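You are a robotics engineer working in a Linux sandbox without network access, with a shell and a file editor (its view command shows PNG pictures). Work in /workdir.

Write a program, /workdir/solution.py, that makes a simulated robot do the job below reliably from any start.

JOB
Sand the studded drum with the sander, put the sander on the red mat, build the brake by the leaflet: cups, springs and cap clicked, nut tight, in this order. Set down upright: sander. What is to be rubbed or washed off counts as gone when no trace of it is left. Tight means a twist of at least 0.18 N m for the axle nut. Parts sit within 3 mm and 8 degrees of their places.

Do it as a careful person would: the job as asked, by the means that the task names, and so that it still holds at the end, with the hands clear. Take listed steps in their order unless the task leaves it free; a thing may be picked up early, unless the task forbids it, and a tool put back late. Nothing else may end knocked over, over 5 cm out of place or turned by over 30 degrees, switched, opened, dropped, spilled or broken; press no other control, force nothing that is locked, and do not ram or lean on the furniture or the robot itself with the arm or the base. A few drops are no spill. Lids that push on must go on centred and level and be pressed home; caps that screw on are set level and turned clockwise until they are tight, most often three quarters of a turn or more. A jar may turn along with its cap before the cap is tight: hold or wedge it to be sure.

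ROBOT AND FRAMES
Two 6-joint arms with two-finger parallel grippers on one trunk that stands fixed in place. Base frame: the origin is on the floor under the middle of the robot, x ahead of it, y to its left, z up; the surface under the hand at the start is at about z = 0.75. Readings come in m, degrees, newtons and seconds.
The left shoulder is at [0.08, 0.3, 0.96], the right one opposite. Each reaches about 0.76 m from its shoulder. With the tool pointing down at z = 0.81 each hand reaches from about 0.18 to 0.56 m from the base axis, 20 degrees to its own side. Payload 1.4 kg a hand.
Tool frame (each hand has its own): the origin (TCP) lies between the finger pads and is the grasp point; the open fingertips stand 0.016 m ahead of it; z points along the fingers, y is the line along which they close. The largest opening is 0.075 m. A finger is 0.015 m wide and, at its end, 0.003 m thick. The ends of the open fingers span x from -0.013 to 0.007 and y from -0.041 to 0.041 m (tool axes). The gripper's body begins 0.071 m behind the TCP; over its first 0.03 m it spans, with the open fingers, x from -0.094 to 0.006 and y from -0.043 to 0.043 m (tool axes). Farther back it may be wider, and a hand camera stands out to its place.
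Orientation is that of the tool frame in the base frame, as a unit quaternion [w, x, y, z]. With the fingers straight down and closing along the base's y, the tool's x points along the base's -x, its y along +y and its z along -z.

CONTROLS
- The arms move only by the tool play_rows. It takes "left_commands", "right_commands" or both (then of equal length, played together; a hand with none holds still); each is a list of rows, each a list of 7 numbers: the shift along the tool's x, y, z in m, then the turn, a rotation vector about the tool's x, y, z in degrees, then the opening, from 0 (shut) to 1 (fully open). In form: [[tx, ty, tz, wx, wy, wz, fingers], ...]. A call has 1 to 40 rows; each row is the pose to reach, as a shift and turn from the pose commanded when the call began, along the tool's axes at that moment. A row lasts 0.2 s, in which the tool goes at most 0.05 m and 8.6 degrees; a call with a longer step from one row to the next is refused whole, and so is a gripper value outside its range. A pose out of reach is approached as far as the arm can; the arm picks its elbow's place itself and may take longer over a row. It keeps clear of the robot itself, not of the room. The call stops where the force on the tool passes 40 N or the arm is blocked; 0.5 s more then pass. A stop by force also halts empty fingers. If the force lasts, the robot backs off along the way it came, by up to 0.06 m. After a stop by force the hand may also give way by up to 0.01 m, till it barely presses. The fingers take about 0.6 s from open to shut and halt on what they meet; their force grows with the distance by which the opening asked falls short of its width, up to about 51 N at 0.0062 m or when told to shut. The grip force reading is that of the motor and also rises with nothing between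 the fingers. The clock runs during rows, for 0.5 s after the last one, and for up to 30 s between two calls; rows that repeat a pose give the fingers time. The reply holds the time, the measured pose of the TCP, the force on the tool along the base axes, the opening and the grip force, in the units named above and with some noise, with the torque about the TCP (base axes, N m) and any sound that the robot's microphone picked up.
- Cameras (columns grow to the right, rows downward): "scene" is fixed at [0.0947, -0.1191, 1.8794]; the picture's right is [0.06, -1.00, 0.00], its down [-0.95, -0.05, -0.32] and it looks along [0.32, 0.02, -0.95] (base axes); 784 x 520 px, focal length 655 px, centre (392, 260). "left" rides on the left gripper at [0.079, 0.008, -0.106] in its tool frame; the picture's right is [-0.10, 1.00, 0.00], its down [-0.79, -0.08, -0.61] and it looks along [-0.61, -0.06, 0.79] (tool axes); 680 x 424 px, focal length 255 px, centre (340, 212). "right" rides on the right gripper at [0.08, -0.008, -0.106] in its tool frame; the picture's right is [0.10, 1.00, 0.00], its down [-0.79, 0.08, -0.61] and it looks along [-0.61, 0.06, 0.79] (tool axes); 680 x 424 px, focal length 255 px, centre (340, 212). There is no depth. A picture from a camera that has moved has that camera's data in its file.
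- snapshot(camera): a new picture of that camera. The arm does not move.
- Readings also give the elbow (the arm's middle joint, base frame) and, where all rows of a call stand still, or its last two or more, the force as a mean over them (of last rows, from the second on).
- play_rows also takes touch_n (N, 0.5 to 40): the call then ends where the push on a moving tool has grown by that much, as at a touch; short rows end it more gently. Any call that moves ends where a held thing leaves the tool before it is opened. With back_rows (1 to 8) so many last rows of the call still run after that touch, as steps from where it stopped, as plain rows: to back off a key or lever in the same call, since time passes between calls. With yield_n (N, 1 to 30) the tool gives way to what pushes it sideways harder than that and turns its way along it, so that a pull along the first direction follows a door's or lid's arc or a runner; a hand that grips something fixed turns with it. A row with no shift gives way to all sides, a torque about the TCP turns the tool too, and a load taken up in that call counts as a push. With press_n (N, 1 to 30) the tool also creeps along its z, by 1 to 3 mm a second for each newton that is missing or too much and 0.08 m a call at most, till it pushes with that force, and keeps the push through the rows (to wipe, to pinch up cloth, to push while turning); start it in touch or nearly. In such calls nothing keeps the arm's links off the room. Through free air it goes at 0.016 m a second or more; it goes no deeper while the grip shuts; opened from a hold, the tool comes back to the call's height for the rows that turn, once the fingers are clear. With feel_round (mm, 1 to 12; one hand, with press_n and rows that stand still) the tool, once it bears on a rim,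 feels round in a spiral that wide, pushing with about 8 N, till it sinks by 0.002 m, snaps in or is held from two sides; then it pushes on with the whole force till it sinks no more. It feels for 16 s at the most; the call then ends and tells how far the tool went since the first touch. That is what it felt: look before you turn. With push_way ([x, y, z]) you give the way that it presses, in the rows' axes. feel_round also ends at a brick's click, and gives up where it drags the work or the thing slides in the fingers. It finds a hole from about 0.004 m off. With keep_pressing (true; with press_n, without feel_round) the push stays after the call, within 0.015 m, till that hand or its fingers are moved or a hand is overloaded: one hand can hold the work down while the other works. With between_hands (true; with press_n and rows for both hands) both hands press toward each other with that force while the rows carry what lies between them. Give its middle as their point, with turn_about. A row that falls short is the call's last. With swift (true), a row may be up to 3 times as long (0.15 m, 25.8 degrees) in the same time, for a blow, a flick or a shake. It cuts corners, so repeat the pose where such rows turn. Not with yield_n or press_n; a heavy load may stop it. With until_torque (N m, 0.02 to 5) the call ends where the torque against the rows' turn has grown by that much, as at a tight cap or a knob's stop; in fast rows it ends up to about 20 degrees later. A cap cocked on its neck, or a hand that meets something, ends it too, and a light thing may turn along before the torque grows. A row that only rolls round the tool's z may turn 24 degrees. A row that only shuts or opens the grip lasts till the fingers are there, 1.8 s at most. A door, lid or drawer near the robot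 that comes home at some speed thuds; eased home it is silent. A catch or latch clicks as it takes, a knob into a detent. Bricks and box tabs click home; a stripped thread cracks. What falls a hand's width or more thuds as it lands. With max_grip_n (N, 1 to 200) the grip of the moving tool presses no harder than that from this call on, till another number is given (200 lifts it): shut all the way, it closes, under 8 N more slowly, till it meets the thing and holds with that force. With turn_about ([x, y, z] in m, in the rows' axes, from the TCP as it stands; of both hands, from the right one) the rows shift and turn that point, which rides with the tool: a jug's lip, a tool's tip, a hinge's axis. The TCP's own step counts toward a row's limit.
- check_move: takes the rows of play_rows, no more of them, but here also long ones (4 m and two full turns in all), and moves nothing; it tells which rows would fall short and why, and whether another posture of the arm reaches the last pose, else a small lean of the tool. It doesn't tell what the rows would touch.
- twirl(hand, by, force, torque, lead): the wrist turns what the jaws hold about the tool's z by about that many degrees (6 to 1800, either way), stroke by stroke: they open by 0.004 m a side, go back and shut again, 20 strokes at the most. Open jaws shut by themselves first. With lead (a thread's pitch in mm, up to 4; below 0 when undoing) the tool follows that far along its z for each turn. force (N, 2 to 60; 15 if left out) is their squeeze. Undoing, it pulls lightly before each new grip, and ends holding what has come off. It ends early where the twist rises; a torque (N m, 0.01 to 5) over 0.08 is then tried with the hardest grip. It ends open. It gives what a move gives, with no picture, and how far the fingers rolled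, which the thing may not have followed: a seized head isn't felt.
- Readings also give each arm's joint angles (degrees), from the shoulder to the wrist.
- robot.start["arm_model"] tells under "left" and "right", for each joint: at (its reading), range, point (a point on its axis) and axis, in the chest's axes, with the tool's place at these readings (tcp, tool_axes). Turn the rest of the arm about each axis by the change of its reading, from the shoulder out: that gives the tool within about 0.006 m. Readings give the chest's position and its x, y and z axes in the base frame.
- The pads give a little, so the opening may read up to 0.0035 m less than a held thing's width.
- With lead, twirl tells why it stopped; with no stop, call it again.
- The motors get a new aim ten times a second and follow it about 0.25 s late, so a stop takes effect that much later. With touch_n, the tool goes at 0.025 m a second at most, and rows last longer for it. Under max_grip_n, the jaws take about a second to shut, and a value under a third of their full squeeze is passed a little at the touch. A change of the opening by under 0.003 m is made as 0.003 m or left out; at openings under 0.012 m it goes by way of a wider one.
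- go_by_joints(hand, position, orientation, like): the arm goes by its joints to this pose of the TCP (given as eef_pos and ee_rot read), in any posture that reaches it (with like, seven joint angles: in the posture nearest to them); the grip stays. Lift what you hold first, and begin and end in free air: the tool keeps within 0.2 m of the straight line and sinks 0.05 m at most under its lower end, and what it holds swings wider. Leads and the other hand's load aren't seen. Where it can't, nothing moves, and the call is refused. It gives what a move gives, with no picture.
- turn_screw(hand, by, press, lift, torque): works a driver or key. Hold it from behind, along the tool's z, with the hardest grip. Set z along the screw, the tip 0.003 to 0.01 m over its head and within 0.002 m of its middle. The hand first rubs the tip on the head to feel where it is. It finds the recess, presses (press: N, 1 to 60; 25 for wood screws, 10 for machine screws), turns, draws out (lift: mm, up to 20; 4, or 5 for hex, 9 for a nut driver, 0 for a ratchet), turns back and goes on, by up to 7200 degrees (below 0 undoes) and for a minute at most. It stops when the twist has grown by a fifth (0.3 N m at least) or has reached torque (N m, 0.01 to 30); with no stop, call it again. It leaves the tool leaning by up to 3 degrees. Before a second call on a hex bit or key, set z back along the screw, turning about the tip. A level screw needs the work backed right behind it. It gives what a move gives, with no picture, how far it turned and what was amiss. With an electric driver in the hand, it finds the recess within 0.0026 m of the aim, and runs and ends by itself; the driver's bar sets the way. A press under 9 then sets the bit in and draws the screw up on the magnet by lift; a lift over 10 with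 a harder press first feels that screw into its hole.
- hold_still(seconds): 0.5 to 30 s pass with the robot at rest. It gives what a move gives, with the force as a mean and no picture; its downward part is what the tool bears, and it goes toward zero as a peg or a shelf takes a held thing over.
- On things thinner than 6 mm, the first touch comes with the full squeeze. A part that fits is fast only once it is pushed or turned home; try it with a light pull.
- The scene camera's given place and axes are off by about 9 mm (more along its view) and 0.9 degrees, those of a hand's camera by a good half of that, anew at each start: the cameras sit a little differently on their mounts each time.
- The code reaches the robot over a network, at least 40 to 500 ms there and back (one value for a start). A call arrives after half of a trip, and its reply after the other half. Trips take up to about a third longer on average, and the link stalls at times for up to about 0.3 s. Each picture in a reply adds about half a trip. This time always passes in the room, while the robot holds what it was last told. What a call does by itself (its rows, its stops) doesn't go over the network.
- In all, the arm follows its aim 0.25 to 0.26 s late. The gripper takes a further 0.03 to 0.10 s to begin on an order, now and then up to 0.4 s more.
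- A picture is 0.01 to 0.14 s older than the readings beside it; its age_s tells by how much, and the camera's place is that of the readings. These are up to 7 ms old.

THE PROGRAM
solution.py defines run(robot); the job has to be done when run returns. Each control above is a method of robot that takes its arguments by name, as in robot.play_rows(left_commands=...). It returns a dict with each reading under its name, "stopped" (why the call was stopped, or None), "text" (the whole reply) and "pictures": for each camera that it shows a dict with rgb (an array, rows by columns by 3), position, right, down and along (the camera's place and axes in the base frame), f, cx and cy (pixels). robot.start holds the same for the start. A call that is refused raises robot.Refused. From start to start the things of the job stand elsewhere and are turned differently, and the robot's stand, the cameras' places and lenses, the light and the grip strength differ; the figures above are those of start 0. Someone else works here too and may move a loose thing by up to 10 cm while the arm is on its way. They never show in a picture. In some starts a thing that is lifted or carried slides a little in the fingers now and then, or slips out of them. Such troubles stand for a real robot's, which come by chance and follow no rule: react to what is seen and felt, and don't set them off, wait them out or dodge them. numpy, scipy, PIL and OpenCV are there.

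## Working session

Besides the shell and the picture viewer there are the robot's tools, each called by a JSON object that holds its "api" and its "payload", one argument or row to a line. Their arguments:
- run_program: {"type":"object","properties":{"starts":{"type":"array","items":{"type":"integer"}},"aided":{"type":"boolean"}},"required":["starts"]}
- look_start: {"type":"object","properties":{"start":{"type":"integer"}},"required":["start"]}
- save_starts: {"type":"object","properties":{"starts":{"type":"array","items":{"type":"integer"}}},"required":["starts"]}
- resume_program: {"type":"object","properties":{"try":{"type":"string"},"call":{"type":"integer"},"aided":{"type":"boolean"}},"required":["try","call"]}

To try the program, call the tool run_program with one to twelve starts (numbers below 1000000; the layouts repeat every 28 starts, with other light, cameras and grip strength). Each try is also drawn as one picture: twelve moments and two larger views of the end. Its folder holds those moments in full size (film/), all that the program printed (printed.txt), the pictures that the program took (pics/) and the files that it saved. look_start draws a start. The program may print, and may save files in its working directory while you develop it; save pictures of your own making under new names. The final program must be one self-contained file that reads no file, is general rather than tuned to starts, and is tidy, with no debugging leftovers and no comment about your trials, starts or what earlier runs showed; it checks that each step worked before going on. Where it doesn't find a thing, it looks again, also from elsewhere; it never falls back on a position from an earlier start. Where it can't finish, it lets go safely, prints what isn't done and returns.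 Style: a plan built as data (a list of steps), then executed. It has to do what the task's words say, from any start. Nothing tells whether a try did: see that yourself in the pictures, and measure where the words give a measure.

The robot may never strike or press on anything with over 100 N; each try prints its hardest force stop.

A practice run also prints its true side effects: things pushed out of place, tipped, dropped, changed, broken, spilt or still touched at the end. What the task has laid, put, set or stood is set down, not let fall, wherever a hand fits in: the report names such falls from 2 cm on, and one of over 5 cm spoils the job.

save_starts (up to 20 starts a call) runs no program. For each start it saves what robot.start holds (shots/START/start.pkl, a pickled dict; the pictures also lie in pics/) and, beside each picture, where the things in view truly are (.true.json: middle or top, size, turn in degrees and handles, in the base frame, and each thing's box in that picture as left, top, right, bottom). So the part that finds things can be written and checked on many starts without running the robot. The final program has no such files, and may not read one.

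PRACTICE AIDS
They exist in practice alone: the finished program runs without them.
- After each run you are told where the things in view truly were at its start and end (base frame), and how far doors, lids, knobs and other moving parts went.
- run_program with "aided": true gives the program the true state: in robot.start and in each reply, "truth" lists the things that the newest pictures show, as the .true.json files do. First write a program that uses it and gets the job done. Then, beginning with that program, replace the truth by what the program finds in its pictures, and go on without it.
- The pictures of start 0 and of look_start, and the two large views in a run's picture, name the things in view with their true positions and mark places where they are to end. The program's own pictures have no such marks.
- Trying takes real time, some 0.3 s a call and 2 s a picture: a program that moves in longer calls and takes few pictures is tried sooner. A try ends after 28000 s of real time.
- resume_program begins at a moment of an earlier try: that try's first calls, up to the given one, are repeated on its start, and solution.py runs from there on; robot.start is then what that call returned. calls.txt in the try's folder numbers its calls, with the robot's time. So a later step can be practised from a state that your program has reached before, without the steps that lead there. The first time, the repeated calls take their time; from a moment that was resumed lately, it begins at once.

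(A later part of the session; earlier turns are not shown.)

{"api": "run_program", "payload": {
  "starts": [122,125,126,133,134,135,137,138,139,144,147,152],
  "aided": true
}}

```text
start 122: the program ran to its end; ended at 2464 s after 1237 calls; force stops 0; side effects: none; picture: runs/083_start122/film.png
truly, at the start (base frame, m): sander middle [0.375, -0.229, 0.768], turned -90.0 degrees; studded drum middle [0.531, -0.201, 0.798], turned 92.0 degrees; red mat top [0.31, -0.27, 0.755], turned -90.0 degrees; wheel cylinder middle [0.637, 0.17, 0.763], turned -38.0 degrees; relined shoe middle [0.46, 0.442, 0.764], turned 104.0 degrees; wheel bearing middle [0.288, 0.468, 0.756], turned -126.0 degrees; relined shoe middle [0.332, 0.164, 0.764], turned 49.0 degrees; wheel bearing middle [0.287, -0.043, 0.756], turned 63.0 degrees; spacer tube middle [0.368, 0.263, 0.772], turned -107.0 degrees; axle washer middle [0.315, 0.035, 0.763], turned -90.0 degrees; hold-down cup middle [0.379, 0.309, 0.756], turned 110.0 degrees; hold-down cup middle [0.296, 0.309, 0.756], turned -95.0 degrees; return spring middle [0.484, 0.254, 0.754], turned 122.0 degrees; return spring middle [0.601, 0.361, 0.754], turned 169.0 degrees; axle nut middle [0.38, -0.063, 0.756], turned 116.0 degrees; dust cap middle [0.769, 0.292, 0.765], turned -95.0 degrees
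truly, at the end (base frame, m): sander middle [0.306, -0.273, 0.773], turned -61.0 degrees; studded drum middle [0.495, 0.07, 0.841], turned 142.0 degrees; red mat top [0.31, -0.27, 0.755], turned -90.0 degrees; wheel bearing middle [0.495, 0.07, 0.883], turned 142.0 degrees; axle washer middle [0.496, 0.07, 0.89], turned -83.0 degrees; axle nut middle [0.495, 0.07, 0.898], turned 91.0 degrees; dust cap middle [0.769, 0.292, 0.765], turned -95.0 degrees; cork-lined disc middle [0.405, -0.59, 0.819], turned 0.0 degrees; cork-lined disc middle [0.405, -0.56, 0.819], turned 0.0 degrees; cork-lined disc middle [0.405, -0.62, 0.819], turned 0.0 degrees; cork-lined disc middle [0.405, -0.53, 0.819], turned 0.0 degrees; steel disc middle [0.405, -0.65, 0.818], turned 90.0 degrees; cork-lined disc middle [0.405, -0.5, 0.819], turned 0.0 degrees; steel disc middle [0.405, -0.68, 0.818], turned 90.0 degrees; steel disc middle [0.405, -0.71, 0.818], turned 90.0 degrees; steel disc middle [0.405, -0.74, 0.818], turned -90.0 degrees
truly, parts that move: light switch rocker turns from -7 (shut) to 7 (open) degrees: 7 at the start, 7 to 7 on the way, 7 at the end
set the wheel cylinder in its pocket: the wheel cylinder is not where it should be
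lower the drum over the shoes: the drum cannot be brought within reach of both hands
click the cap on: the cap is not where it should be
click the cap on: the left hand was held up on its way
click the cap on: the cap is out of reach
click the cap on: the cap is out of reach
click the cap on: the cap is out of reach
click the cap on: the cap is out of reach
click the cap on: the cap is out of reach
click the cap on: the cap is out of reach
click the cap on: the cap is out of reach
click the cap on: the cap is out of reach
click the cap on: the cap is not where it should be
click the cap on: the left hand was held up on its way
click the cap on: the cap is out of reach
click the cap on: the cap is not where it should be

start 125: the program ran to its end; ended at 1755 s after 1136 calls; force stops 1, the hardest at 40 N; side effects: none; picture: runs/083_start125/film.png
truly, at the start (base frame, m): sander middle [0.256, -0.091, 0.768], turned -95.0 degrees; studded drum middle [0.444, -0.17, 0.798], turned -126.0 degrees; wheel cylinder middle [0.216, 0.118, 0.763], turned -95.0 degrees; relined shoe middle [0.367, 0.498, 0.764], turned 70.0 degrees; wheel bearing middle [0.353, 0.383, 0.756], turned -139.0 degrees; relined shoe middle [0.297, 0.229, 0.764], turned -9.0 degrees; wheel bearing middle [0.252, 0.011, 0.756], turned 104.0 degrees; spacer tube middle [0.405, 0.001, 0.772], turned -6.0 degrees; axle washer middle [0.265, 0.085, 0.763], turned -90.0 degrees; hold-down cup middle [0.268, 0.478, 0.756], turned 1.0 degrees; hold-down cup middle [0.283, 0.359, 0.756], turned -146.0 degrees; return spring middle [0.427, 0.271, 0.754], turned 173.0 degrees; return spring middle [0.581, 0.201, 0.754], turned 72.0 degrees; axle nut middle [0.336, 0.056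, 0.756], turned -11.0 degrees; dust cap middle [0.635, 0.478, 0.765], turned 108.0 degrees; cork-lined disc middle [0.355, -0.45, 0.819], turned 0.0 degrees
truly, at the end (base frame, m): sander middle [0.258, -0.224, 0.773], turned 13.0 degrees; studded drum middle [0.445, 0.12, 0.841], turned -128.0 degrees; red mat top [0.26, -0.22, 0.755], turned -90.0 degrees; dust cap middle [0.445, 0.12, 0.898], turned 66.0 degrees; cork-lined disc middle [0.355, -0.57, 0.819], turned 0.0 degrees; steel disc middle [0.355, -0.6, 0.818], turned 90.0 degrees; cork-lined disc middle [0.355, -0.54, 0.819], turned 0.0 degrees; steel disc middle [0.355, -0.63, 0.818], turned 90.0 degrees; cork-lined disc middle [0.355, -0.51, 0.819], turned 0.0 degrees; steel disc middle [0.355, -0.66, 0.818], turned 90.0 degrees; cork-lined disc middle [0.355, -0.48, 0.819], turned 0.0 degrees; steel disc middle [0.355, -0.69, 0.818], turned -90.0 degrees; cork-lined disc middle [0.355, -0.45, 0.819], turned 0.0 degrees

start 126: the program ran to its end; ended at 2153 s after 1141 calls; force stops 0; side effects: none; picture: runs/083_start126/film.png
truly, at the start (base frame, m): sander middle [0.456, -0.097, 0.768], turned 5.0 degrees; studded drum middle [0.547, -0.264, 0.798], turned -1.0 degrees; red mat top [0.36, -0.22, 0.755], turned -90.0 degrees; wheel cylinder middle [0.692, 0.442, 0.763], turned 165.0 degrees; relined shoe middle [0.417, 0.466, 0.764], turned 89.0 degrees; wheel bearing middle [0.401, 0.151, 0.756], turned 45.0 degrees; relined shoe middle [0.495, 0.289, 0.764], turned 36.0 degrees; wheel bearing middle [0.371, 0.246, 0.756], turned -60.0 degrees; spacer tube middle [0.523, -0.016, 0.772], turned -170.0 degrees; axle washer middle [0.365, 0.085, 0.763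], turned -90.0 degrees; hold-down cup middle [0.408, 0.542, 0.756], turned -49.0 degrees; hold-down cup middle [0.33, 0.371, 0.756], turned 122.0 degrees; return spring middle [0.585, 0.32, 0.762], turned -90.0 degrees; return spring middle [0.645, 0.32, 0.762], turned -90.0 degrees; axle nut middle [0.323, -0.061, 0.756], turned -129.0 degrees; dust cap middle [0.615, 0.424, 0.765], turned 179.0 degrees
truly, at the end (base frame, m): sander middle [0.355, -0.221, 0.773], turned -77.0 degrees; studded drum middle [0.545, 0.12, 0.841], turned -50.0 degrees; dust cap middle [0.545, 0.12, 0.898], turned 148.0 degrees; cork-lined disc middle [0.455, -0.57, 0.819], turned 0.0 degrees; steel disc middle [0.455, -0.6, 0.818], turned 90.0 degrees; cork-lined disc middle [0.455, -0.54, 0.819], turned 0.0 degrees; steel disc middle [0.455, -0.63, 0.818], turned 90.0 degrees; cork-lined disc middle [0.455, -0.51, 0.819], turned 0.0 degrees; steel disc middle [0.455, -0.66, 0.818], turned 90.0 degrees; cork-lined disc middle [0.455, -0.48, 0.819], turned 0.0 degrees; steel disc middle [0.455, -0.69, 0.818], turned -90.0 degrees; cork-lined disc middle [0.455, -0.45, 0.819], turned 0.0 degrees

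start 133: the program ran to its end; ended at 2071 s after 1232 calls; force stops 1, the hardest at 40 N; side effects: none; picture: runs/083_start133/film.png
truly, at the start (base frame, m): sander middle [0.34, -0.103, 0.768], turned -138.0 degrees; studded drum middle [0.556, -0.184, 0.798], turned 153.0 degrees; red mat top [0.36, -0.22, 0.755], turned -90.0 degrees; wheel cylinder middle [0.795, 0.331, 0.763], turned -169.0 degrees; relined shoe middle [0.46, 0.465, 0.764], turned 78.0 degrees; wheel bearing middle [0.427, 0.061, 0.756], turned 51.0 degrees; relined shoe middle [0.414, 0.339, 0.764], turned -115.0 degrees; wheel bearing middle [0.313, 0.24, 0.756], turned -166.0 degrees; spacer tube middle [0.331, 0.166, 0.772], turned 156.0 degrees; axle washer middle [0.365, 0.085, 0.763], turned -90.0 degrees; hold-down cup middle [0.312, 0.524, 0.756], turned -43.0 degrees; hold-down cup middle [0.323, 0.433, 0.756], turned -164.0 degrees; return spring middle [0.585, 0.32, 0.762], turned -90.0 degrees; return spring middle [0.778, 0.4, 0.754], turned 5.0 degrees; axle nut middle [0.454, -0.015, 0.756], turned -128.0 degrees; dust cap middle [0.605, 0.508, 0.765], turned 108.0 degrees
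truly, at the end (base frame, m): sander middle [0.357, -0.222, 0.773], turned -78.0 degrees; studded drum middle [0.545, 0.12, 0.841], turned 135.0 degrees; red mat top [0.36, -0.22, 0.755], turned -90.0 degrees; dust cap middle [0.545, 0.12, 0.898], turned 47.0 degrees; cork-lined disc middle [0.455, -0.57, 0.819], turned 0.0 degrees; steel disc middle [0.455, -0.6, 0.818], turned 90.0 degrees; cork-lined disc middle [0.455, -0.54, 0.819], turned 0.0 degrees; steel disc middle [0.455, -0.63, 0.818], turned 90.0 degrees; cork-lined disc middle [0.455, -0.51, 0.819], turned 0.0 degrees; steel disc middle [0.455, -0.66, 0.818], turned 90.0 degrees; cork-lined disc middle [0.455, -0.48, 0.819], turned 0.0 degrees; steel disc middle [0.455, -0.69, 0.818], turned -90.0 degrees; cork-lined disc middle [0.455, -0.45, 0.819], turned 0.0 degrees
set the wheel cylinder in its pocket: the wheel cylinder was out of reach and has been drawn nearer
click the near spring in: the spring was out of reach and has been drawn nearer
click the near spring in: the spring was out of reach and has been drawn nearer
click the near spring in: the spring was out of reach and has been drawn nearer
set the nut on the spindle: the nut is not where it should be
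click the cap on: the cap is not where it should be
click the cap on: the cap is not where it should be

start 134: the program ran to its end; ended at 274 s after 97 calls; force stops 0; side effects: none; picture: runs/083_start134/film.png
truly, at the start (base frame, m): sander middle [0.449, 0.123, 0.768], turned 72.0 degrees; studded drum middle [0.663, 0.164, 0.798], turned -116.0 degrees; red mat top [0.552, 0.028, 0.755], turned -45.0 degrees; wheel cylinder middle [0.526, 0.51, 0.763], turned -19.0 degrees; relined shoe middle [0.15, 0.602, 0.764], turned 123.0 degrees; wheel bearing middle [0.278, 0.352, 0.756], turned -47.0 degrees; relined shoe middle [0.188, 0.48, 0.764], turned -42.0 degrees; wheel bearing middle [0.391, 0.201, 0.756], turned -54.0 degrees; spacer tube middle [0.338, 0.503, 0.772], turned 101.0 degrees; axle washer middle [0.339, 0.247, 0.763], turned -45.0 degrees; hold-down cup middle [0.075, 0.45, 0.756], turned -132.0 degrees; hold-down cup middle [0.05, 0.511, 0.756], turned 41.0 degrees; return spring middle [0.329, 0.569, 0.762], turned -45.0 degrees; return spring middle [0.354, 0.662, 0.754], turned -159.0 degrees; axle nut middle [0.431, 0.254, 0.756], turned -145.0 degrees; dust cap middle [0.31, 0.737, 0.765], turned -36.0 degrees
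truly, at the end (base frame, m): sander middle [0.449, 0.123, 0.768], turned 72.0 degrees; studded drum middle [0.663, 0.164, 0.798], turned -116.0 degrees; red mat top [0.552, 0.028, 0.755], turned -45.0 degrees; wheel cylinder middle [0.526, 0.51, 0.763], turned -19.0 degrees; relined shoe middle [0.15, 0.602, 0.764], turned 123.0 degrees; wheel bearing middle [0.278, 0.352, 0.756], turned -47.0 degrees; relined shoe middle [0.188, 0.48, 0.764], turned -42.0 degrees; wheel bearing middle [0.391, 0.201, 0.756], turned -54.0 degrees; spacer tube middle [0.338, 0.503, 0.772], turned 101.0 degrees; axle washer middle [0.339, 0.247, 0.763], turned -45.0 degrees; hold-down cup middle [0.05, 0.511, 0.756], turned 41.0 degrees; return spring middle [0.329, 0.569, 0.762], turned -45.0 degrees; return spring middle [0.354, 0.662, 0.754], turned -159.0 degrees; axle nut middle [0.431, 0.254, 0.756], turned -145.0 degrees; dust cap middle [0.31, 0.737, 0.765], turned -36.0 degrees; brake leaflet middle [0.666, 0.608, 0.883], turned -46.0 degrees
sand the drum: there is no place where both hands can lift the drum

start 135: the program ran to its end; ended at 1873 s after 1186 calls; force stops 0; side effects: none; picture: runs/083_start135/film.png
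truly, at the start (base frame, m): sander middle [0.285, -0.061, 0.768], turned 177.0 degrees; studded drum middle [0.497, -0.168, 0.798], turned 108.0 degrees; red mat top [0.31, -0.22, 0.755], turned -90.0 degrees; wheel cylinder middle [0.317, 0.33, 0.763], turned -131.0 degrees; relined shoe middle [0.436, 0.477, 0.764], turned 117.0 degrees; wheel bearing middle [0.335, 0.256, 0.756], turned -63.0 degrees; relined shoe middle [0.42, 0.369, 0.764], turned -90.0 degrees; wheel bearing middle [0.317, 0.184, 0.756], turned -81.0 degrees; spacer tube middle [0.436, -0.005, 0.772], turned 58.0 degrees; axle washer middle [0.315, 0.085, 0.763], turned -90.0 degrees; hold-down cup middle [0.338, 0.47, 0.756], turned -80.0 degrees; hold-down cup middle [0.258, 0.281, 0.756], turned 168.0 degrees; return spring middle [0.513, 0.272, 0.754], turned -142.0 degrees; return spring middle [0.613, 0.195, 0.754], turned -82.0 degrees; axle nut middle [0.316, 0.012, 0.756], turned 39.0 degrees; dust cap middle [0.629, 0.41, 0.765], turned 38.0 degrees
truly, at the end (base frame, m): sander middle [0.306, -0.219, 0.773], turned 29.0 degrees; studded drum middle [0.495, 0.12, 0.841], turned 138.0 degrees; wheel bearing middle [0.495, 0.12, 0.884], turned -89.0 degrees; axle washer middle [0.495, 0.12, 0.892], turned -111.0 degrees; axle nut middle [0.64, -0.138, 0.762], turned 80.0 degrees; dust cap middle [0.629, 0.41, 0.765], turned 38.0 degrees; cork-lined disc middle [0.405, -0.57, 0.819], turned 0.0 degrees; steel disc middle [0.405, -0.6, 0.818], turned 90.0 degrees; cork-lined disc middle [0.405, -0.54, 0.819], turned 0.0 degrees; steel disc middle [0.405, -0.63, 0.818], turned 90.0 degrees; cork-lined disc middle [0.405, -0.51, 0.819], turned 0.0 degrees; steel disc middle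 [0.405, -0.66, 0.818], turned 90.0 degrees; cork-lined disc middle [0.405, -0.48, 0.819], turned 0.0 degrees; steel disc middle [0.405, -0.69, 0.818], turned -90.0 degrees; cork-lined disc middle [0.405, -0.45, 0.819], turned 0.0 degrees; brake leaflet middle [0.76, 0.018, 0.883], turned -96.0 degrees
click the right cup on: the cup does not go home
slide the inner bearing down the spindle: the bearing is not where it should be
tighten the nut: the nut is not in the hand
tighten the nut: the nut is not in the hand
tighten the nut: the nut is not in the hand
tighten the nut: the nut is not in the hand
tighten the nut: the nut is not in the hand
tighten the nut: the nut is not in the hand
tighten the nut: the nut is not in the hand
tighten the nut: the nut is not in the hand
tighten the nut: the nut is not in the hand
tighten the nut: the nut is not in the hand
tighten the nut: the nut is not in the hand
tighten the nut: the nut is not in the hand
tighten the nut: the nut is not in the hand
tighten the nut: the nut is not in the hand

start 137: the program ran to its end; ended at 2189 s after 1146 calls; force stops 0; side effects: none; picture: runs/083_start137/film.png
truly, at the start (base frame, m): sander middle [0.34, -0.028, 0.768], turned -92.0 degrees; studded drum middle [0.517, -0.157, 0.798], turned 177.0 degrees; red mat top [0.36, -0.17, 0.755], turned -90.0 degrees; wheel cylinder middle [0.336, 0.418, 0.763], turned -85.0 degrees; relined shoe middle [0.434, 0.552, 0.764], turned 97.0 degrees; wheel bearing middle [0.403, 0.221, 0.756], turned -68.0 degrees; relined shoe middle [0.421, 0.342, 0.764], turned -179.0 degrees; wheel bearing middle [0.339, 0.305, 0.756], turned -155.0 degrees; spacer tube middle [0.685, 0.248, 0.772], turned -50.0 degrees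; axle washer middle [0.365, 0.135, 0.763], turned -90.0 degrees; hold-down cup middle [0.359, 0.473, 0.756], turned 58.0 degrees; hold-down cup middle [0.426, 0.434, 0.756], turned 159.0 degrees; return spring middle [0.548, 0.442, 0.754], turned 15.0 degrees; return spring middle [0.708, 0.381, 0.754], turned -94.0 degrees; axle nut middle [0.426, 0.034, 0.756], turned -78.0 degrees; dust cap middle [0.667, 0.534, 0.765], turned 53.0 degrees
truly, at the end (base frame, m): sander middle [0.356, -0.171, 0.773], turned -62.0 degrees; studded drum middle [0.545, 0.17, 0.841], turned 131.0 degrees; red mat top [0.36, -0.17, 0.755], turned -90.0 degrees; dust cap middle [0.545, 0.17, 0.898], turned 23.0 degrees; steel disc middle [0.455, -0.58, 0.818], turned 90.0 degrees; steel disc middle [0.455, -0.61, 0.818], turned 90.0 degrees; steel disc middle [0.455, -0.55, 0.818], turned 90.0 degrees; steel disc middle [0.455, -0.64, 0.818], turned -90.0 degrees; cork-lined disc middle [0.455, -0.52, 0.819], turned 0.0 degrees; cork-lined disc middle [0.455, -0.49, 0.819], turned 0.0 degrees; cork-lined disc middle [0.455, -0.46, 0.819], turned 0.0 degrees; cork-lined disc middle [0.455, -0.43, 0.819], turned 0.0 degrees; cork-lined disc middle [0.455, -0.4, 0.819], turned 0.0 degrees
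click the far spring in: the spring was out of reach and has been drawn nearer
click the far spring in: the spring was out of reach and has been drawn nearer
click the near spring in: the spring was out of reach and has been drawn nearer
click the near spring in: the spring is not where it should be

start 138: the program ran to its end; ended at 2474 s after 1289 calls; force stops 1, the hardest at 40 N; side effects: none; picture: runs/083_start138/film.png
truly, at the start (base frame, m): sander middle [0.357, -0.212, 0.768], turned -152.0 degrees; studded drum middle [0.566, -0.295, 0.798], turned -1.0 degrees; red mat top [0.36, -0.32, 0.755], turned -90.0 degrees; wheel cylinder middle [0.781, 0.299, 0.763], turned -48.0 degrees; relined shoe middle [0.471, 0.394, 0.764], turned 107.0 degrees; wheel bearing middle [0.334, 0.26, 0.756], turned -3.0 degrees; relined shoe middle [0.45, 0.258, 0.764], turned -90.0 degrees; wheel bearing middle [0.348, 0.116, 0.756], turned -31.0 degrees; spacer tube middle [0.361, 0.324, 0.772], turned 168.0 degrees; axle washer middle [0.365, -0.015, 0.763], turned -90.0 degrees; hold-down cup middle [0.323, 0.395, 0.756], turned 93.0 degrees; hold-down cup middle [0.309, 0.325, 0.756], turned -139.0 degrees; return spring middle [0.585, 0.22, 0.762], turned -90.0 degrees; return spring middle [0.653, 0.12, 0.754], turned -36.0 degrees; axle nut middle [0.396, -0.103, 0.756], turned -164.0 degrees; dust cap middle [0.606, 0.357, 0.765], turned 50.0 degrees
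truly, at the end (base frame, m): studded drum middle [0.545, 0.02, 0.841], turned -50.0 degrees; dust cap middle [0.545, 0.02, 0.898], turned 21.0 degrees; cork-lined disc middle [0.455, -0.58, 0.819], turned 0.0 degrees; cork-lined disc middle [0.455, -0.55, 0.819], turned 0.0 degrees; cork-lined disc middle [0.455, -0.61, 0.819], turned 0.0 degrees; cork-lined disc middle [0.455, -0.64, 0.819], turned 0.0 degrees; cork-lined disc middle [0.455, -0.67, 0.819], turned 0.0 degrees; steel disc middle [0.455, -0.7, 0.818], turned 90.0 degrees; steel disc middle [0.455, -0.73, 0.818], turned 90.0 degrees; steel disc middle [0.455, -0.76, 0.818], turned 90.0 degrees; steel disc middle [0.455, -0.79, 0.818], turned -90.0 degrees
set the wheel cylinder in its pocket: the wheel cylinder sat askew
click the far spring in: the spring was out of reach and has been drawn nearer
click the near spring in: the spring is not where it should be

start 139: the program ran to its end; ended at 1188 s after 634 calls; force stops 0; side effects: none; picture: runs/083_start139/film.png
truly, at the start (base frame, m): sander middle [0.392, -0.074, 0.768], turned 44.0 degrees; studded drum middle [0.579, -0.204, 0.798], turned -42.0 degrees; red mat top [0.41, -0.22, 0.755], turned -90.0 degrees; wheel cylinder middle [0.405, 0.217, 0.763], turned 103.0 degrees; relined shoe middle [0.468, 0.487, 0.764], turned 94.0 degrees; wheel bearing middle [0.356, 0.509, 0.756], turned 106.0 degrees; relined shoe middle [0.484, 0.395, 0.764], turned -92.0 degrees; wheel bearing middle [0.437, 0.009, 0.756], turned 73.0 degrees; spacer tube middle [0.634, -0.003, 0.772], turned 22.0 degrees; axle washer middle [0.415, 0.085, 0.763], turned -90.0 degrees; hold-down cup middle [0.445, 0.307, 0.756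], turned -9.0 degrees; hold-down cup middle [0.407, 0.293, 0.756], turned 12.0 degrees; return spring middle [0.497, 0.23, 0.754], turned -106.0 degrees; return spring middle [0.705, 0.288, 0.754], turned 70.0 degrees; axle nut middle [0.368, 0.041, 0.756], turned 58.0 degrees; dust cap middle [0.616, 0.403, 0.765], turned 104.0 degrees
truly, at the end (base frame, m): sander middle [0.407, -0.222, 0.773], turned 103.0 degrees; studded drum middle [0.546, -0.109, 0.798], turned -38.0 degrees; red mat top [0.41, -0.22, 0.755], turned -90.0 degrees; wheel cylinder middle [0.651, 0.12, 0.809], turned 90.0 degrees; relined shoe middle [0.594, 0.16, 0.809], turned 90.0 degrees; wheel bearing middle [0.356, 0.509, 0.756], turned 106.0 degrees; relined shoe middle [0.595, 0.08, 0.809], turned -90.0 degrees; wheel bearing middle [0.437, 0.009, 0.756], turned 73.0 degrees; spacer tube middle [0.634, -0.003, 0.772], turned 22.0 degrees; axle washer middle [0.415, 0.085, 0.763], turned -90.0 degrees; hold-down cup middle [0.595, 0.176, 0.817], turned -25.0 degrees; hold-down cup middle [0.595, 0.064, 0.817], turned -16.0 degrees; return spring middle [0.632, 0.12, 0.812], turned 90.0 degrees; return spring middle [0.705, 0.287, 0.754], turned 72.0 degrees; axle nut middle [0.368, 0.041, 0.756], turned 58.0 degrees; dust cap middle [0.616, 0.403, 0.765], turned 104.0 degrees
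click the near spring in: the spring is out of reach
click the near spring in: the spring was out of reach and has been drawn nearer
click the near spring in: the spring was out of reach and has been drawn nearer
click the near spring in: the spring is out of reach
click the near spring in: the spring is out of reach
click the near spring in: the spring is out of reach
click the near spring in: the spring was out of reach and has been drawn nearer
click the near spring in: the spring was out of reach and has been drawn nearer
click the near spring in: the spring was out of reach and has been drawn nearer
click the near spring in: the spring is out of reach
click the near spring in: the spring was out of reach and has been drawn nearer
click the near spring in: the spring was out of reach and has been drawn nearer
click the near spring in: the spring was out of reach and has been drawn nearer
click the near spring in: the spring was out of reach and has been drawn nearer

start 144: the program ran to its end; ended at 2141 s after 1242 calls; force stops 0; side effects: none; picture: runs/083_start144/film.png
truly, at the start (base frame, m): sander middle [0.358, -0.043, 0.768], turned -68.0 degrees; studded drum middle [0.544, -0.273, 0.798], turned 36.0 degrees; red mat top [0.41, -0.22, 0.755], turned -90.0 degrees; wheel cylinder middle [0.39, 0.324, 0.763], turned 3.0 degrees; relined shoe middle [0.528, 0.503, 0.764], turned 96.0 degrees; wheel bearing middle [0.36, 0.486, 0.756], turned 12.0 degrees; relined shoe middle [0.498, 0.281, 0.764], turned 2.0 degrees; wheel bearing middle [0.36, 0.151, 0.756], turned 179.0 degrees; spacer tube middle [0.589, -0.022, 0.772], turned -118.0 degrees; axle washer middle [0.415, 0.085, 0.763], turned -90.0 degrees; hold-down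 cup middle [0.454, 0.414, 0.756], turned -64.0 degrees; hold-down cup middle [0.363, 0.398, 0.756], turned 105.0 degrees; return spring middle [0.651, 0.357, 0.754], turned -7.0 degrees; return spring middle [0.68, 0.239, 0.754], turned 98.0 degrees; axle nut middle [0.419, 0.01, 0.756], turned -68.0 degrees; dust cap middle [0.769, 0.375, 0.765], turned 109.0 degrees
truly, at the end (base frame, m): sander middle [0.405, -0.221, 0.773], turned -76.0 degrees; studded drum middle [0.595, 0.12, 0.841], turned 47.0 degrees; red mat top [0.41, -0.22, 0.755], turned -90.0 degrees; dust cap middle [0.595, 0.12, 0.898], turned 95.0 degrees; cork-lined disc middle [0.505, -0.57, 0.819], turned 0.0 degrees; steel disc middle [0.505, -0.6, 0.818], turned 90.0 degrees; cork-lined disc middle [0.505, -0.54, 0.819], turned 0.0 degrees; steel disc middle [0.505, -0.63, 0.818], turned 90.0 degrees; cork-lined disc middle [0.505, -0.51, 0.819], turned 0.0 degrees; steel disc middle [0.505, -0.66, 0.818], turned 90.0 degrees; cork-lined disc middle [0.505, -0.48, 0.819], turned 0.0 degrees; steel disc middle [0.505, -0.69, 0.818], turned -90.0 degrees; cork-lined disc middle [0.505, -0.45, 0.819], turned 0.0 degrees
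truly, parts that move: light switch rocker turns from -7 (shut) to 7 (open) degrees: 7 at the start, 7 to 7 on the way, 7 at the end
click the far spring in: the spring was out of reach and has been drawn nearer
click the cap on: something is in the way at the cap
click the cap on: the cap is not where it should be
click the cap on: the cap is not where it should be
click the cap on: something is in the way at the cap
click the cap on: the cap is not where it should be
click the cap on: something is in the way at the cap
click the cap on: something is in the way at the cap
click the cap on: the cap is not where it should be
click the cap on: the cap is not where it should be

start 147: the program ran to its end; ended at 1913 s after 703 calls; force stops 0; side effects: none; picture: runs/083_start147/film.png
truly, at the start (base frame, m): sander middle [0.37, -0.052, 0.768], turned -5.0 degrees; studded drum middle [0.547, -0.283, 0.798], turned -92.0 degrees; red mat top [0.36, -0.27, 0.755], turned -90.0 degrees; wheel cylinder middle [0.516, 0.245, 0.763], turned 56.0 degrees; relined shoe middle [0.45, 0.443, 0.764], turned 104.0 degrees; wheel bearing middle [0.601, 0.178, 0.756], turned 94.0 degrees; relined shoe middle [0.415, 0.173, 0.764], turned 165.0 degrees; wheel bearing middle [0.323, 0.175, 0.756], turned 84.0 degrees; spacer tube middle [0.652, -0.104, 0.772], turned 76.0 degrees; axle washer middle [0.365, 0.035, 0.763], turned -90.0 degrees; hold-down cup middle [0.354, 0.423, 0.756], turned -5.0 degrees; hold-down cup middle [0.321, 0.264, 0.756], turned 78.0 degrees; return spring middle [0.585, 0.27, 0.762], turned -90.0 degrees; return spring middle [0.645, 0.27, 0.762], turned -90.0 degrees; axle nut middle [0.525, -0.121, 0.756], turned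 42.0 degrees; dust cap middle [0.713, 0.447, 0.765], turned 67.0 degrees
truly, at the end (base frame, m): sander middle [0.356, -0.271, 0.773], turned -92.0 degrees; studded drum middle [0.534, -0.291, 0.798], turned -102.0 degrees; red mat top [0.36, -0.27, 0.755], turned -90.0 degrees; wheel cylinder middle [0.601, 0.07, 0.809], turned 90.0 degrees; relined shoe middle [0.544, 0.109, 0.809], turned 90.0 degrees; wheel bearing middle [0.601, 0.178, 0.756], turned 94.0 degrees; relined shoe middle [0.545, 0.031, 0.809], turned -90.0 degrees; wheel bearing middle [0.323, 0.175, 0.756], turned 84.0 degrees; spacer tube middle [0.652, -0.104, 0.772], turned 76.0 degrees; axle washer middle [0.365, 0.035, 0.763], turned -90.0 degrees; hold-down cup middle [0.354, 0.423, 0.756], turned -5.0 degrees; hold-down cup middle [0.544, 0.037, 0.804], turned 7.0 degrees; return spring middle [0.585, 0.27, 0.762], turned -90.0 degrees; return spring middle [0.645, 0.27, 0.762], turned -90.0 degrees; axle nut middle [0.525, -0.121, 0.756], turned 42.0 degrees; dust cap middle [0.713, 0.447, 0.765], turned 67.0 degrees
click the right cup on: the cup is not in its seat
click the right cup on: the cup is out of reach
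click the right cup on: the cup is out of reach
click the right cup on: the cup is out of reach
click the right cup on: the cup is out of reach
click the right cup on: the cup is out of reach
click the right cup on: the cup is out of reach
click the right cup on: the cup is out of reach
click the right cup on: the cup is out of reach
click the right cup on: the cup is out of reach
click the right cup on: the cup is out of reach
click the right cup on: the cup is out of reach
click the right cup on: the cup is out of reach
click the right cup on: the cup is out of reach

start 152: the program ran to its end; ended at 1916 s after 1161 calls; force stops 0; side effects: none; picture: runs/083_start152/film.png
truly, at the start (base frame, m): sander middle [0.342, -0.161, 0.768], turned 21.0 degrees; studded drum middle [0.506, -0.179, 0.798], turned -5.0 degrees; red mat top [0.31, -0.27, 0.755], turned -90.0 degrees; wheel cylinder middle [0.662, 0.298, 0.763], turned -84.0 degrees; relined shoe middle [0.408, 0.42, 0.764], turned 93.0 degrees; wheel bearing middle [0.362, 0.114, 0.756], turned -60.0 degrees; relined shoe middle [0.346, 0.216, 0.764], turned -100.0 degrees; wheel bearing middle [0.462, 0.496, 0.756], turned 99.0 degrees; spacer tube middle [0.303, -0.087, 0.772], turned 164.0 degrees; axle washer middle [0.315, 0.035, 0.763], turned -90.0 degrees; hold-down cup middle [0.297, 0.428, 0.756], turned -84.0 degrees; hold-down cup middle [0.279, 0.368, 0.756], turned -89.0 degrees; return spring middle [0.495, 0.218, 0.754], turned -54.0 degrees; axle nut middle [0.371, -0.07, 0.756], turned -109.0 degrees; dust cap middle [0.588, 0.382, 0.765], turned -96.0 degrees; cork-lined disc middle [0.405, -0.5, 0.819], turned 0.0 degrees
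truly, at the end (base frame, m): sander middle [0.308, -0.272, 0.773], turned -76.0 degrees; studded drum middle [0.495, 0.07, 0.841], turned -55.0 degrees; red mat top [0.31, -0.27, 0.755], turned -90.0 degrees; dust cap middle [0.495, 0.07, 0.898], turned -138.0 degrees; cork-lined disc middle [0.405, -0.59, 0.819], turned 0.0 degrees; cork-lined disc middle [0.405, -0.56, 0.819], turned 0.0 degrees; cork-lined disc middle [0.405, -0.62, 0.819], turned 0.0 degrees; cork-lined disc middle [0.405, -0.53, 0.819], turned 0.0 degrees; steel disc middle [0.405, -0.65, 0.818], turned 90.0 degrees; cork-lined disc middle [0.405, -0.5, 0.819], turned 0.0 degrees; steel disc middle [0.405, -0.68, 0.818], turned 90.0 degrees; steel disc middle [0.405, -0.71, 0.818], turned 90.0 degrees; steel disc middle [0.405, -0.74, 0.818], turned -90.0 degrees
lay the left shoe on its pins: the left shoe is not where it should be
```

```bash
cd /workdir; tmp/lg 083_122 1085 1240 "FAILED|route|choose|took|tug|again|cap:|NARROW|moved.* [0-9]{2}\.[0-9]$" 190 | head -70
```

```text
[1153] choose 3.6 left 122.0
[1155] look l cap:0.67/167 f0.81 s14.4 BAD
[1155] look l cap:0.67/167 f0.81 s14.4 BAD
[1155] FAILED click the cap on the cap is not where it should be fit:3118 insert:3063 fetch:1867 tug:1758 close_on:1701 look:1696
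[1158] moved l 1 4.4 30.7
[1158] FAILED click the cap on the left hand was held up on its way find_again:2875 views_of:2834 travel:1431 move:1444
[1167] again 0 cap False 1.76 [772.4 290.9 14.8]
[1167] choose inf left 130.0
[1167] FAILED click the cap on the cap is out of reach fit:3118 insert:3063 fetch:1868
[1173] again 0 cap False 1.77 [771.2 290.9 14.8]
[1173] choose inf left 130.0
[1173] FAILED click the cap on the cap is out of reach fit:3118 insert:3063 fetch:1868
[1179] again 0 cap False 1.76 [772.4 290.8 14.8]
[1179] choose inf left 130.0
[1179] FAILED click the cap on the cap is out of reach fit:3118 insert:3063 fetch:1868
[1185] again 0 cap False 1.76 [772 290.8 14.8]
[1185] choose inf left 130.0
[1185] FAILED click the cap on the cap is out of reach fit:3118 insert:3063 fetch:1868
[1191] again 0 cap False 1.76 [771.9 291 14.8]
[1191] choose inf left 130.0
[1191] FAILED click the cap on the cap is out of reach fit:3118 insert:3063 fetch:1868
[1197] again 0 cap False 1.76 [772.6 290.7 14.8]
[1197] choose inf left 130.0
[1197] FAILED click the cap on the cap is out of reach fit:3118 insert:3063 fetch:1868
[1203] again 0 cap False 1.77 [771.9 290.6 14.8]
[1203] choose inf left 130.0
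[1203] FAILED click the cap on the cap is out of reach fit:3118 insert:3063 fetch:1868
[1209] again 0 cap False 1.78 [772 290.6 14.8]
[1209] choose inf left 130.0
[1209] FAILED click the cap on the cap is out of reach fit:3118 insert:3063 fetch:1868
[1215] again 0 cap False 1.75 [771.5 290.3 14.8]
[1215] choose 4.6 left 122.0
[1216] moved l 30 4.8 16.5
[1217] look l cap:0.00/156 f0.81 s0.3 BAD
[1217] look l cap:0.00/156 f0.81 s0.3 BAD
[1217] FAILED click the cap on the cap is not where it should be fit:3118 insert:3063 fetch:1867 tug:1758 close_on:1701 look:1696
[1220] moved l 12 3.9 23.7
[1220] FAILED click the cap on the left hand was held up on its way find_again:2875 views_of:2834 travel:1431 move:1444
[1229] again 0 cap False 1.73 [772.4 291.1 14.8]
[1229] choose inf left 130.0
[1229] FAILED click the cap on the cap is out of reach fit:3118 insert:3063 fetch:1868
[1235] again 0 cap False 1.74 [771 290.3 14.8]
[1235] choose 4.4 left 122.0
[1236] moved l 30 1.7 12.6
[1237] look l cap:0.06/161 f0.81 s4.7 BAD
[1237] look l cap:0.07/164 f0.81 s3.7 BAD
[1237] FAILED click the cap on the cap is not where it should be fit:3118 insert:3063 fetch:1867 tug:1758 close_on:1701 look:1696
```

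```bash
cd /workdir; cat src/o_nut.py; grep -n "STEP 15" runs/083_start135/log.txt; sed -n '/STEP 15/,$p' runs/083_start135/log.txt | cut -c1-170 | head -70
```

```text
# ---------------------------------------------------------------------------------------------
# The nut is run down in strokes: the leaning hand swings round the spindle like a spanner.
# ---------------------------------------------------------------------------------------------

NUT_START, NUT_SEAT, SPANNER_FLOOR, SPANNER_OPENING, STROKE = 151.0, 142.0, 145.5, 36.0, 60.0
SNUG, TIGHT = 0.09, 0.25   # N m, beyond what it takes to run the nut down


def spanner_plan(cell, nut):
    """The hand that turns the nut, and its pose on the plate at the start of a stroke."""
    yaws, plans = np.arange(0, 360, 5), []
    for hand, pitch in itertools.product(cell.hands, PITCHES):
        room, poses = cell.room(hand, [nut]), rz(yaws) @ pinch(SPANNER_FLOOR, pitch)
        tools = cell.plate.pose @ poses
        costs = np.maximum(strain(room.joints(tools)), strain(room.joints(shift(z=10) @ tools)))
        reached = costs < np.inf
        costs[reached] += np.where(room.arm_gap(tools[reached], room.joints(tools[reached])) > 8, 0, np.inf)
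        worst = np.max([np.roll(costs, k) for k in range(-1, int(STROKE / 5) + 2)], 0)
        plans.append((worst.min(), hand, poses[worst.argmin()]))
    cost, hand, start = min(plans, key=lambda plan: plan[0])
    if cost == np.inf:
        raise Failed("no hand can turn the nut")
    LOG("spanner", cost, hand.side, lean(start), heading(start[:3, 2]))
    return hand, start


def tighten(cell, nut):
    hand, start = spanner_plan(cell, nut)

    def at(angle):
        return cell.plate.pose @ rz(-angle) @ start

    def angle_at(pose):
        return wrap(heading(at(0)[:3, 1]) - heading(pose[:3, 1]))

    def swing(last, pace, rest=0, **options):
        angles = np.linspace(angle_at(hand.pose), last, int(abs(last - angle_at(hand.pose)) / pace) + 2)
        return hand.follow([hand.joints_for(at(angle)) for angle in [*angles[1:], *[last] * rest]], **options)

    def twist():
        return hand.torque[2] - (np.median(running) if len(running) > 4 else 0.1)

    running, snug, firm = [], False, 0
    cell.travel(hand, cell.room(hand).clear_of(at(0), 25), SPANNER_OPENING)
    for stroke in range(50):
        if stroke % 6 == 0:
            nut.loosen([0, 0, 1.5, 0, 0, 4])
            cell.look(hand, [*cell.marks, nut])
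        if stroke == 0:
            hand.go(at(0), 8)
        first = (angle_at(nut.pose) + 5) % STROKE - 5
        swing(first, ROW_TURN)
        hand.settle(at(first), GRIP_POINT, (2.5, 3), 2)
        hand.play([hand.aim], 0)
        if not -4 < hand.opening - NUT.grasps[0].width < 4:
            raise Failed("the nut is not in the hand")
        before = angle_at(hand.pose)
        while angle_at(hand.pose) < STROKE - 6:
            last = angle_at(hand.pose)
            stopped = swing(min(last + 11, STROKE) if snug else STROKE, 6, 4 if snug else 1, until_torque=0.6)
            LOG("turn", stroke, hand.opening, angle_at(hand.pose), hand.torque[2] * 10, twist() * 10, (stopped or "")[:60], (inv(cell.plate.pose) @ nut.pose)[2, 3])
            snug = snug or bool(stopped) or twist() > SNUG
            firm += twist() > TIGHT or angle_at(hand.pose) < last + 1
            tight = firm >= 2 or twist() > 1.7 * TIGHT
            if tight:
                break
            hand.sync()
        running += [hand.torque[2]] * (not snug)
        nut.base = nut.base @ rz(before - angle_at(hand.pose))
        let_go(hand, SPANNER_OPENING - hand.opening)
        if tight:
            break
    cell.back_off(hand, 30)
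    nut.loosen([0, 0, 1.5, 0, 0, 4])
    cell.look(hand, [*cell.marks, nut])
    if not tight or (inv(cell.plate.pose) @ nut.pose)[2, 3] > NUT_SEAT + 2.5:
        raise Failed("the nut is not tight")
959:[1025] STEP 15 set the nut on the spindle t 1620.4 cpu 205.5
[1025] STEP 15 set the nut on the spindle t 1620.4 cpu 205.5
[1025] route nut 0.1 1 l5@[312  14   0]:0.1 l5@[491 123 151]:-0.1
[1026] moved r 37 0.8 4.3
[1027] moved l 33 0.6 1.9
[1028] look l nut:0.70/130 f0.80 s0.9 
[1028]    T ('axle n', [316, 12, 6], 39.0, 0)
[1030] look l nut:0.67/114 f0.80 s1.7 
[1030]    T ('axle n', [316, 12, 6], 39.0, 0)
[1032] took nut left off [-1.1 -0.5 -0.2 -0.   0.2 -0. ] opening 21.0 [-0.1  0.7  3.4]
[1034] slip? nut 0.70 0.71 [ 1.3  0.1 -0.8 -0.4 -1.3  0.7] [ 2.3 -0.1 -1.3  1.1 -0.2  1.2]
[1034] look l nut:0.70/90 f0.82 s1.4 
[1034]    T ('axle n', [325, 1, 41], 39.0, 0)
[1034] route nut -0.1 1 l1@[322   3  34]:0.0 l1@[491 123 151]:-0.1
[1035] moved l 19 0.9 2.9
[1036] slip? nut 0.71 0.73 [ 2.3 -0.  -1.5 -0.2 -1.9  0.9] [ 4.1 -0.1 -2.8 -0.7 -3.5  1.1]
[1036] look l drum:0.61/309 nut:0.71/91 f0.81 s1.8 
[1036]    T ('studde', [495, 120, 91], 138.0, 0) ('axle n', [493, 124, 185], 44.0, 1)
[1040] slip? nut 0.71 0.73 [ 2.9 -0.1 -1.8  0.4 -1.7  1.1] [ 4.1 -0.1 -2.8 -0.4 -3.2  1.2]
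[1040] look l drum:0.58/272 nut:0.71/90 f0.81 s2.3 
[1040]    T ('studde', [495, 120, 91], 138.0, 0) ('axle n', [492, 121, 166], 44.0, 2)
[1041] sink [0. 0.] 3.0 [ 0.5 -0.9  2.1] [-0.2 -0.8 -0.3] [ 0.4 -0.8  5.4] T[493, 121, 162]/43/1 
[1042] sink [0. 0.] 3.0 [ 0.7 -0.9  2.1] [-0.3 -0.6 -0.2] [-3.1  0.2  3.2] T[493, 121, 162]/44/1 
[1042] level 155.2 []
[1048] sink [-1.   0.5] 3.0 [-0.6  0.1  1.9] [-0.1 -0.3  0. ] [ 1.8 -0.3  6.2] T[491, 122, 162]/44/1 
[1048] level 155.3 [155.2]
[1053] sink [1.  0.5] 3.0 [0.5 0.6 2. ] [-0.1 -0.2  0.1] [-0.8  0.4  4.7] T[493, 122, 162]/44/0 
[1054] sink [1.  0.5] 3.0 [0.9 0.5 1.1] [-0.1 -0.3 -0.1] [1. 0. 8.] T[493, 122, 162]/44/0 
[1058] look l drum:0.56/289 nut:0.49/130 f0.81 s2.7 
[1058]    T ('studde', [495, 120, 91], 138.0, 0) ('axle n', [493, 123, 160], 43.0, 17)
[1058] sits [-0.1  1.7  0.3] 1.1 T[493, 123, 160]/43/17
[1058] saved before 16 1058
[1058] STEP 16 tighten the nut t 1711.8 cpu 209.5
[1058] spanner 0.4 left 160.0 10.0
[1059] moved l 6 0.4 3.1
[1060] look l drum:0.62/278 nut:0.27/130 f0.81 s3.7 BAD
[1060]    T ('studde', [495, 120, 91], 138.0, 0) ('axle n', [493, 123, 160], 43.0, 17)
[1064] turn 0 24.8 57.9 2.8 1.8  151.3
[1069] turn 1 24.3 7.5 1.4 0.4  151.3
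[1070] turn 1 24.3 17.8 0.5 -0.5  151.3
[1071] turn 1 24.0 27.5 1.3 0.3  151.3
[1072] turn 1 24.0 36.9 1.6 0.6  151.3
[1073] turn 1 24.0 47.2 -0.1 -1.1  151.3
[1074] turn 1 23.8 57.6 0.8 -0.2  151.3
[1077] HEARD thud
[1078] FAILED tighten the nut the nut is not in the hand tighten_nut:3158 tighten:2564
[1081] spanner 0.4 left 160.0 10.0
[1082] moved l 1 0.3 1.4
[1083] look l drum:0.60/283 nut:0.18/130 f0.81 s4.6 BAD
[1083]    T ('studde', [495, 120, 91], 138.0, 0)
[1086] FAILED tighten the nut the nut is not in the hand tighten_nut:3158 tighten:2564
[1089] spanner 0.4 left 160.0 10.0
[1090] moved l 1 0.5 3.7
[1091] look l drum:0.60/286 nut:0.21/114 f0.81 s2.5 BAD
[1091]    T ('studde', [495, 120, 91], 138.0, 0)
[1094] FAILED tighten the nut the nut is not in the hand tighten_nut:3158 tighten:2564
[1097] spanner 0.4 left 160.0 10.0
[1098] moved l 2 0.5 4.9
[1099] look l drum:0.60/285 nut:0.19/114 f0.81 s2.4 BAD
[1099]    T ('studde', [495, 120, 91], 138.0, 0)
[1102] FAILED tighten the nut the nut is not in the hand tighten_nut:3158 tighten:2564
[1105] spanner 0.4 left 160.0 10.0
[1106] moved l 2 0.3 0.9
[1107] look l drum:0.60/289 nut:0.21/114 f0.81 s3.4 BAD
[1107]    T ('studde', [495, 120, 91], 138.0, 0)
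[1110] FAILED tighten the nut the nut is not in the hand tighten_nut:3158 tighten:2564
[1113] spanner 0.4 left 160.0 10.0
[1114] moved l 2 0.3 0.8
[1115] look l drum:0.61/282 nut:0.19/130 f0.81 s2.0 BAD
[1115]    T ('studde', [495, 120, 91], 138.0, 0)
[1118] FAILED tighten the nut the nut is not in the hand tighten_nut:3158 tighten:2564
```

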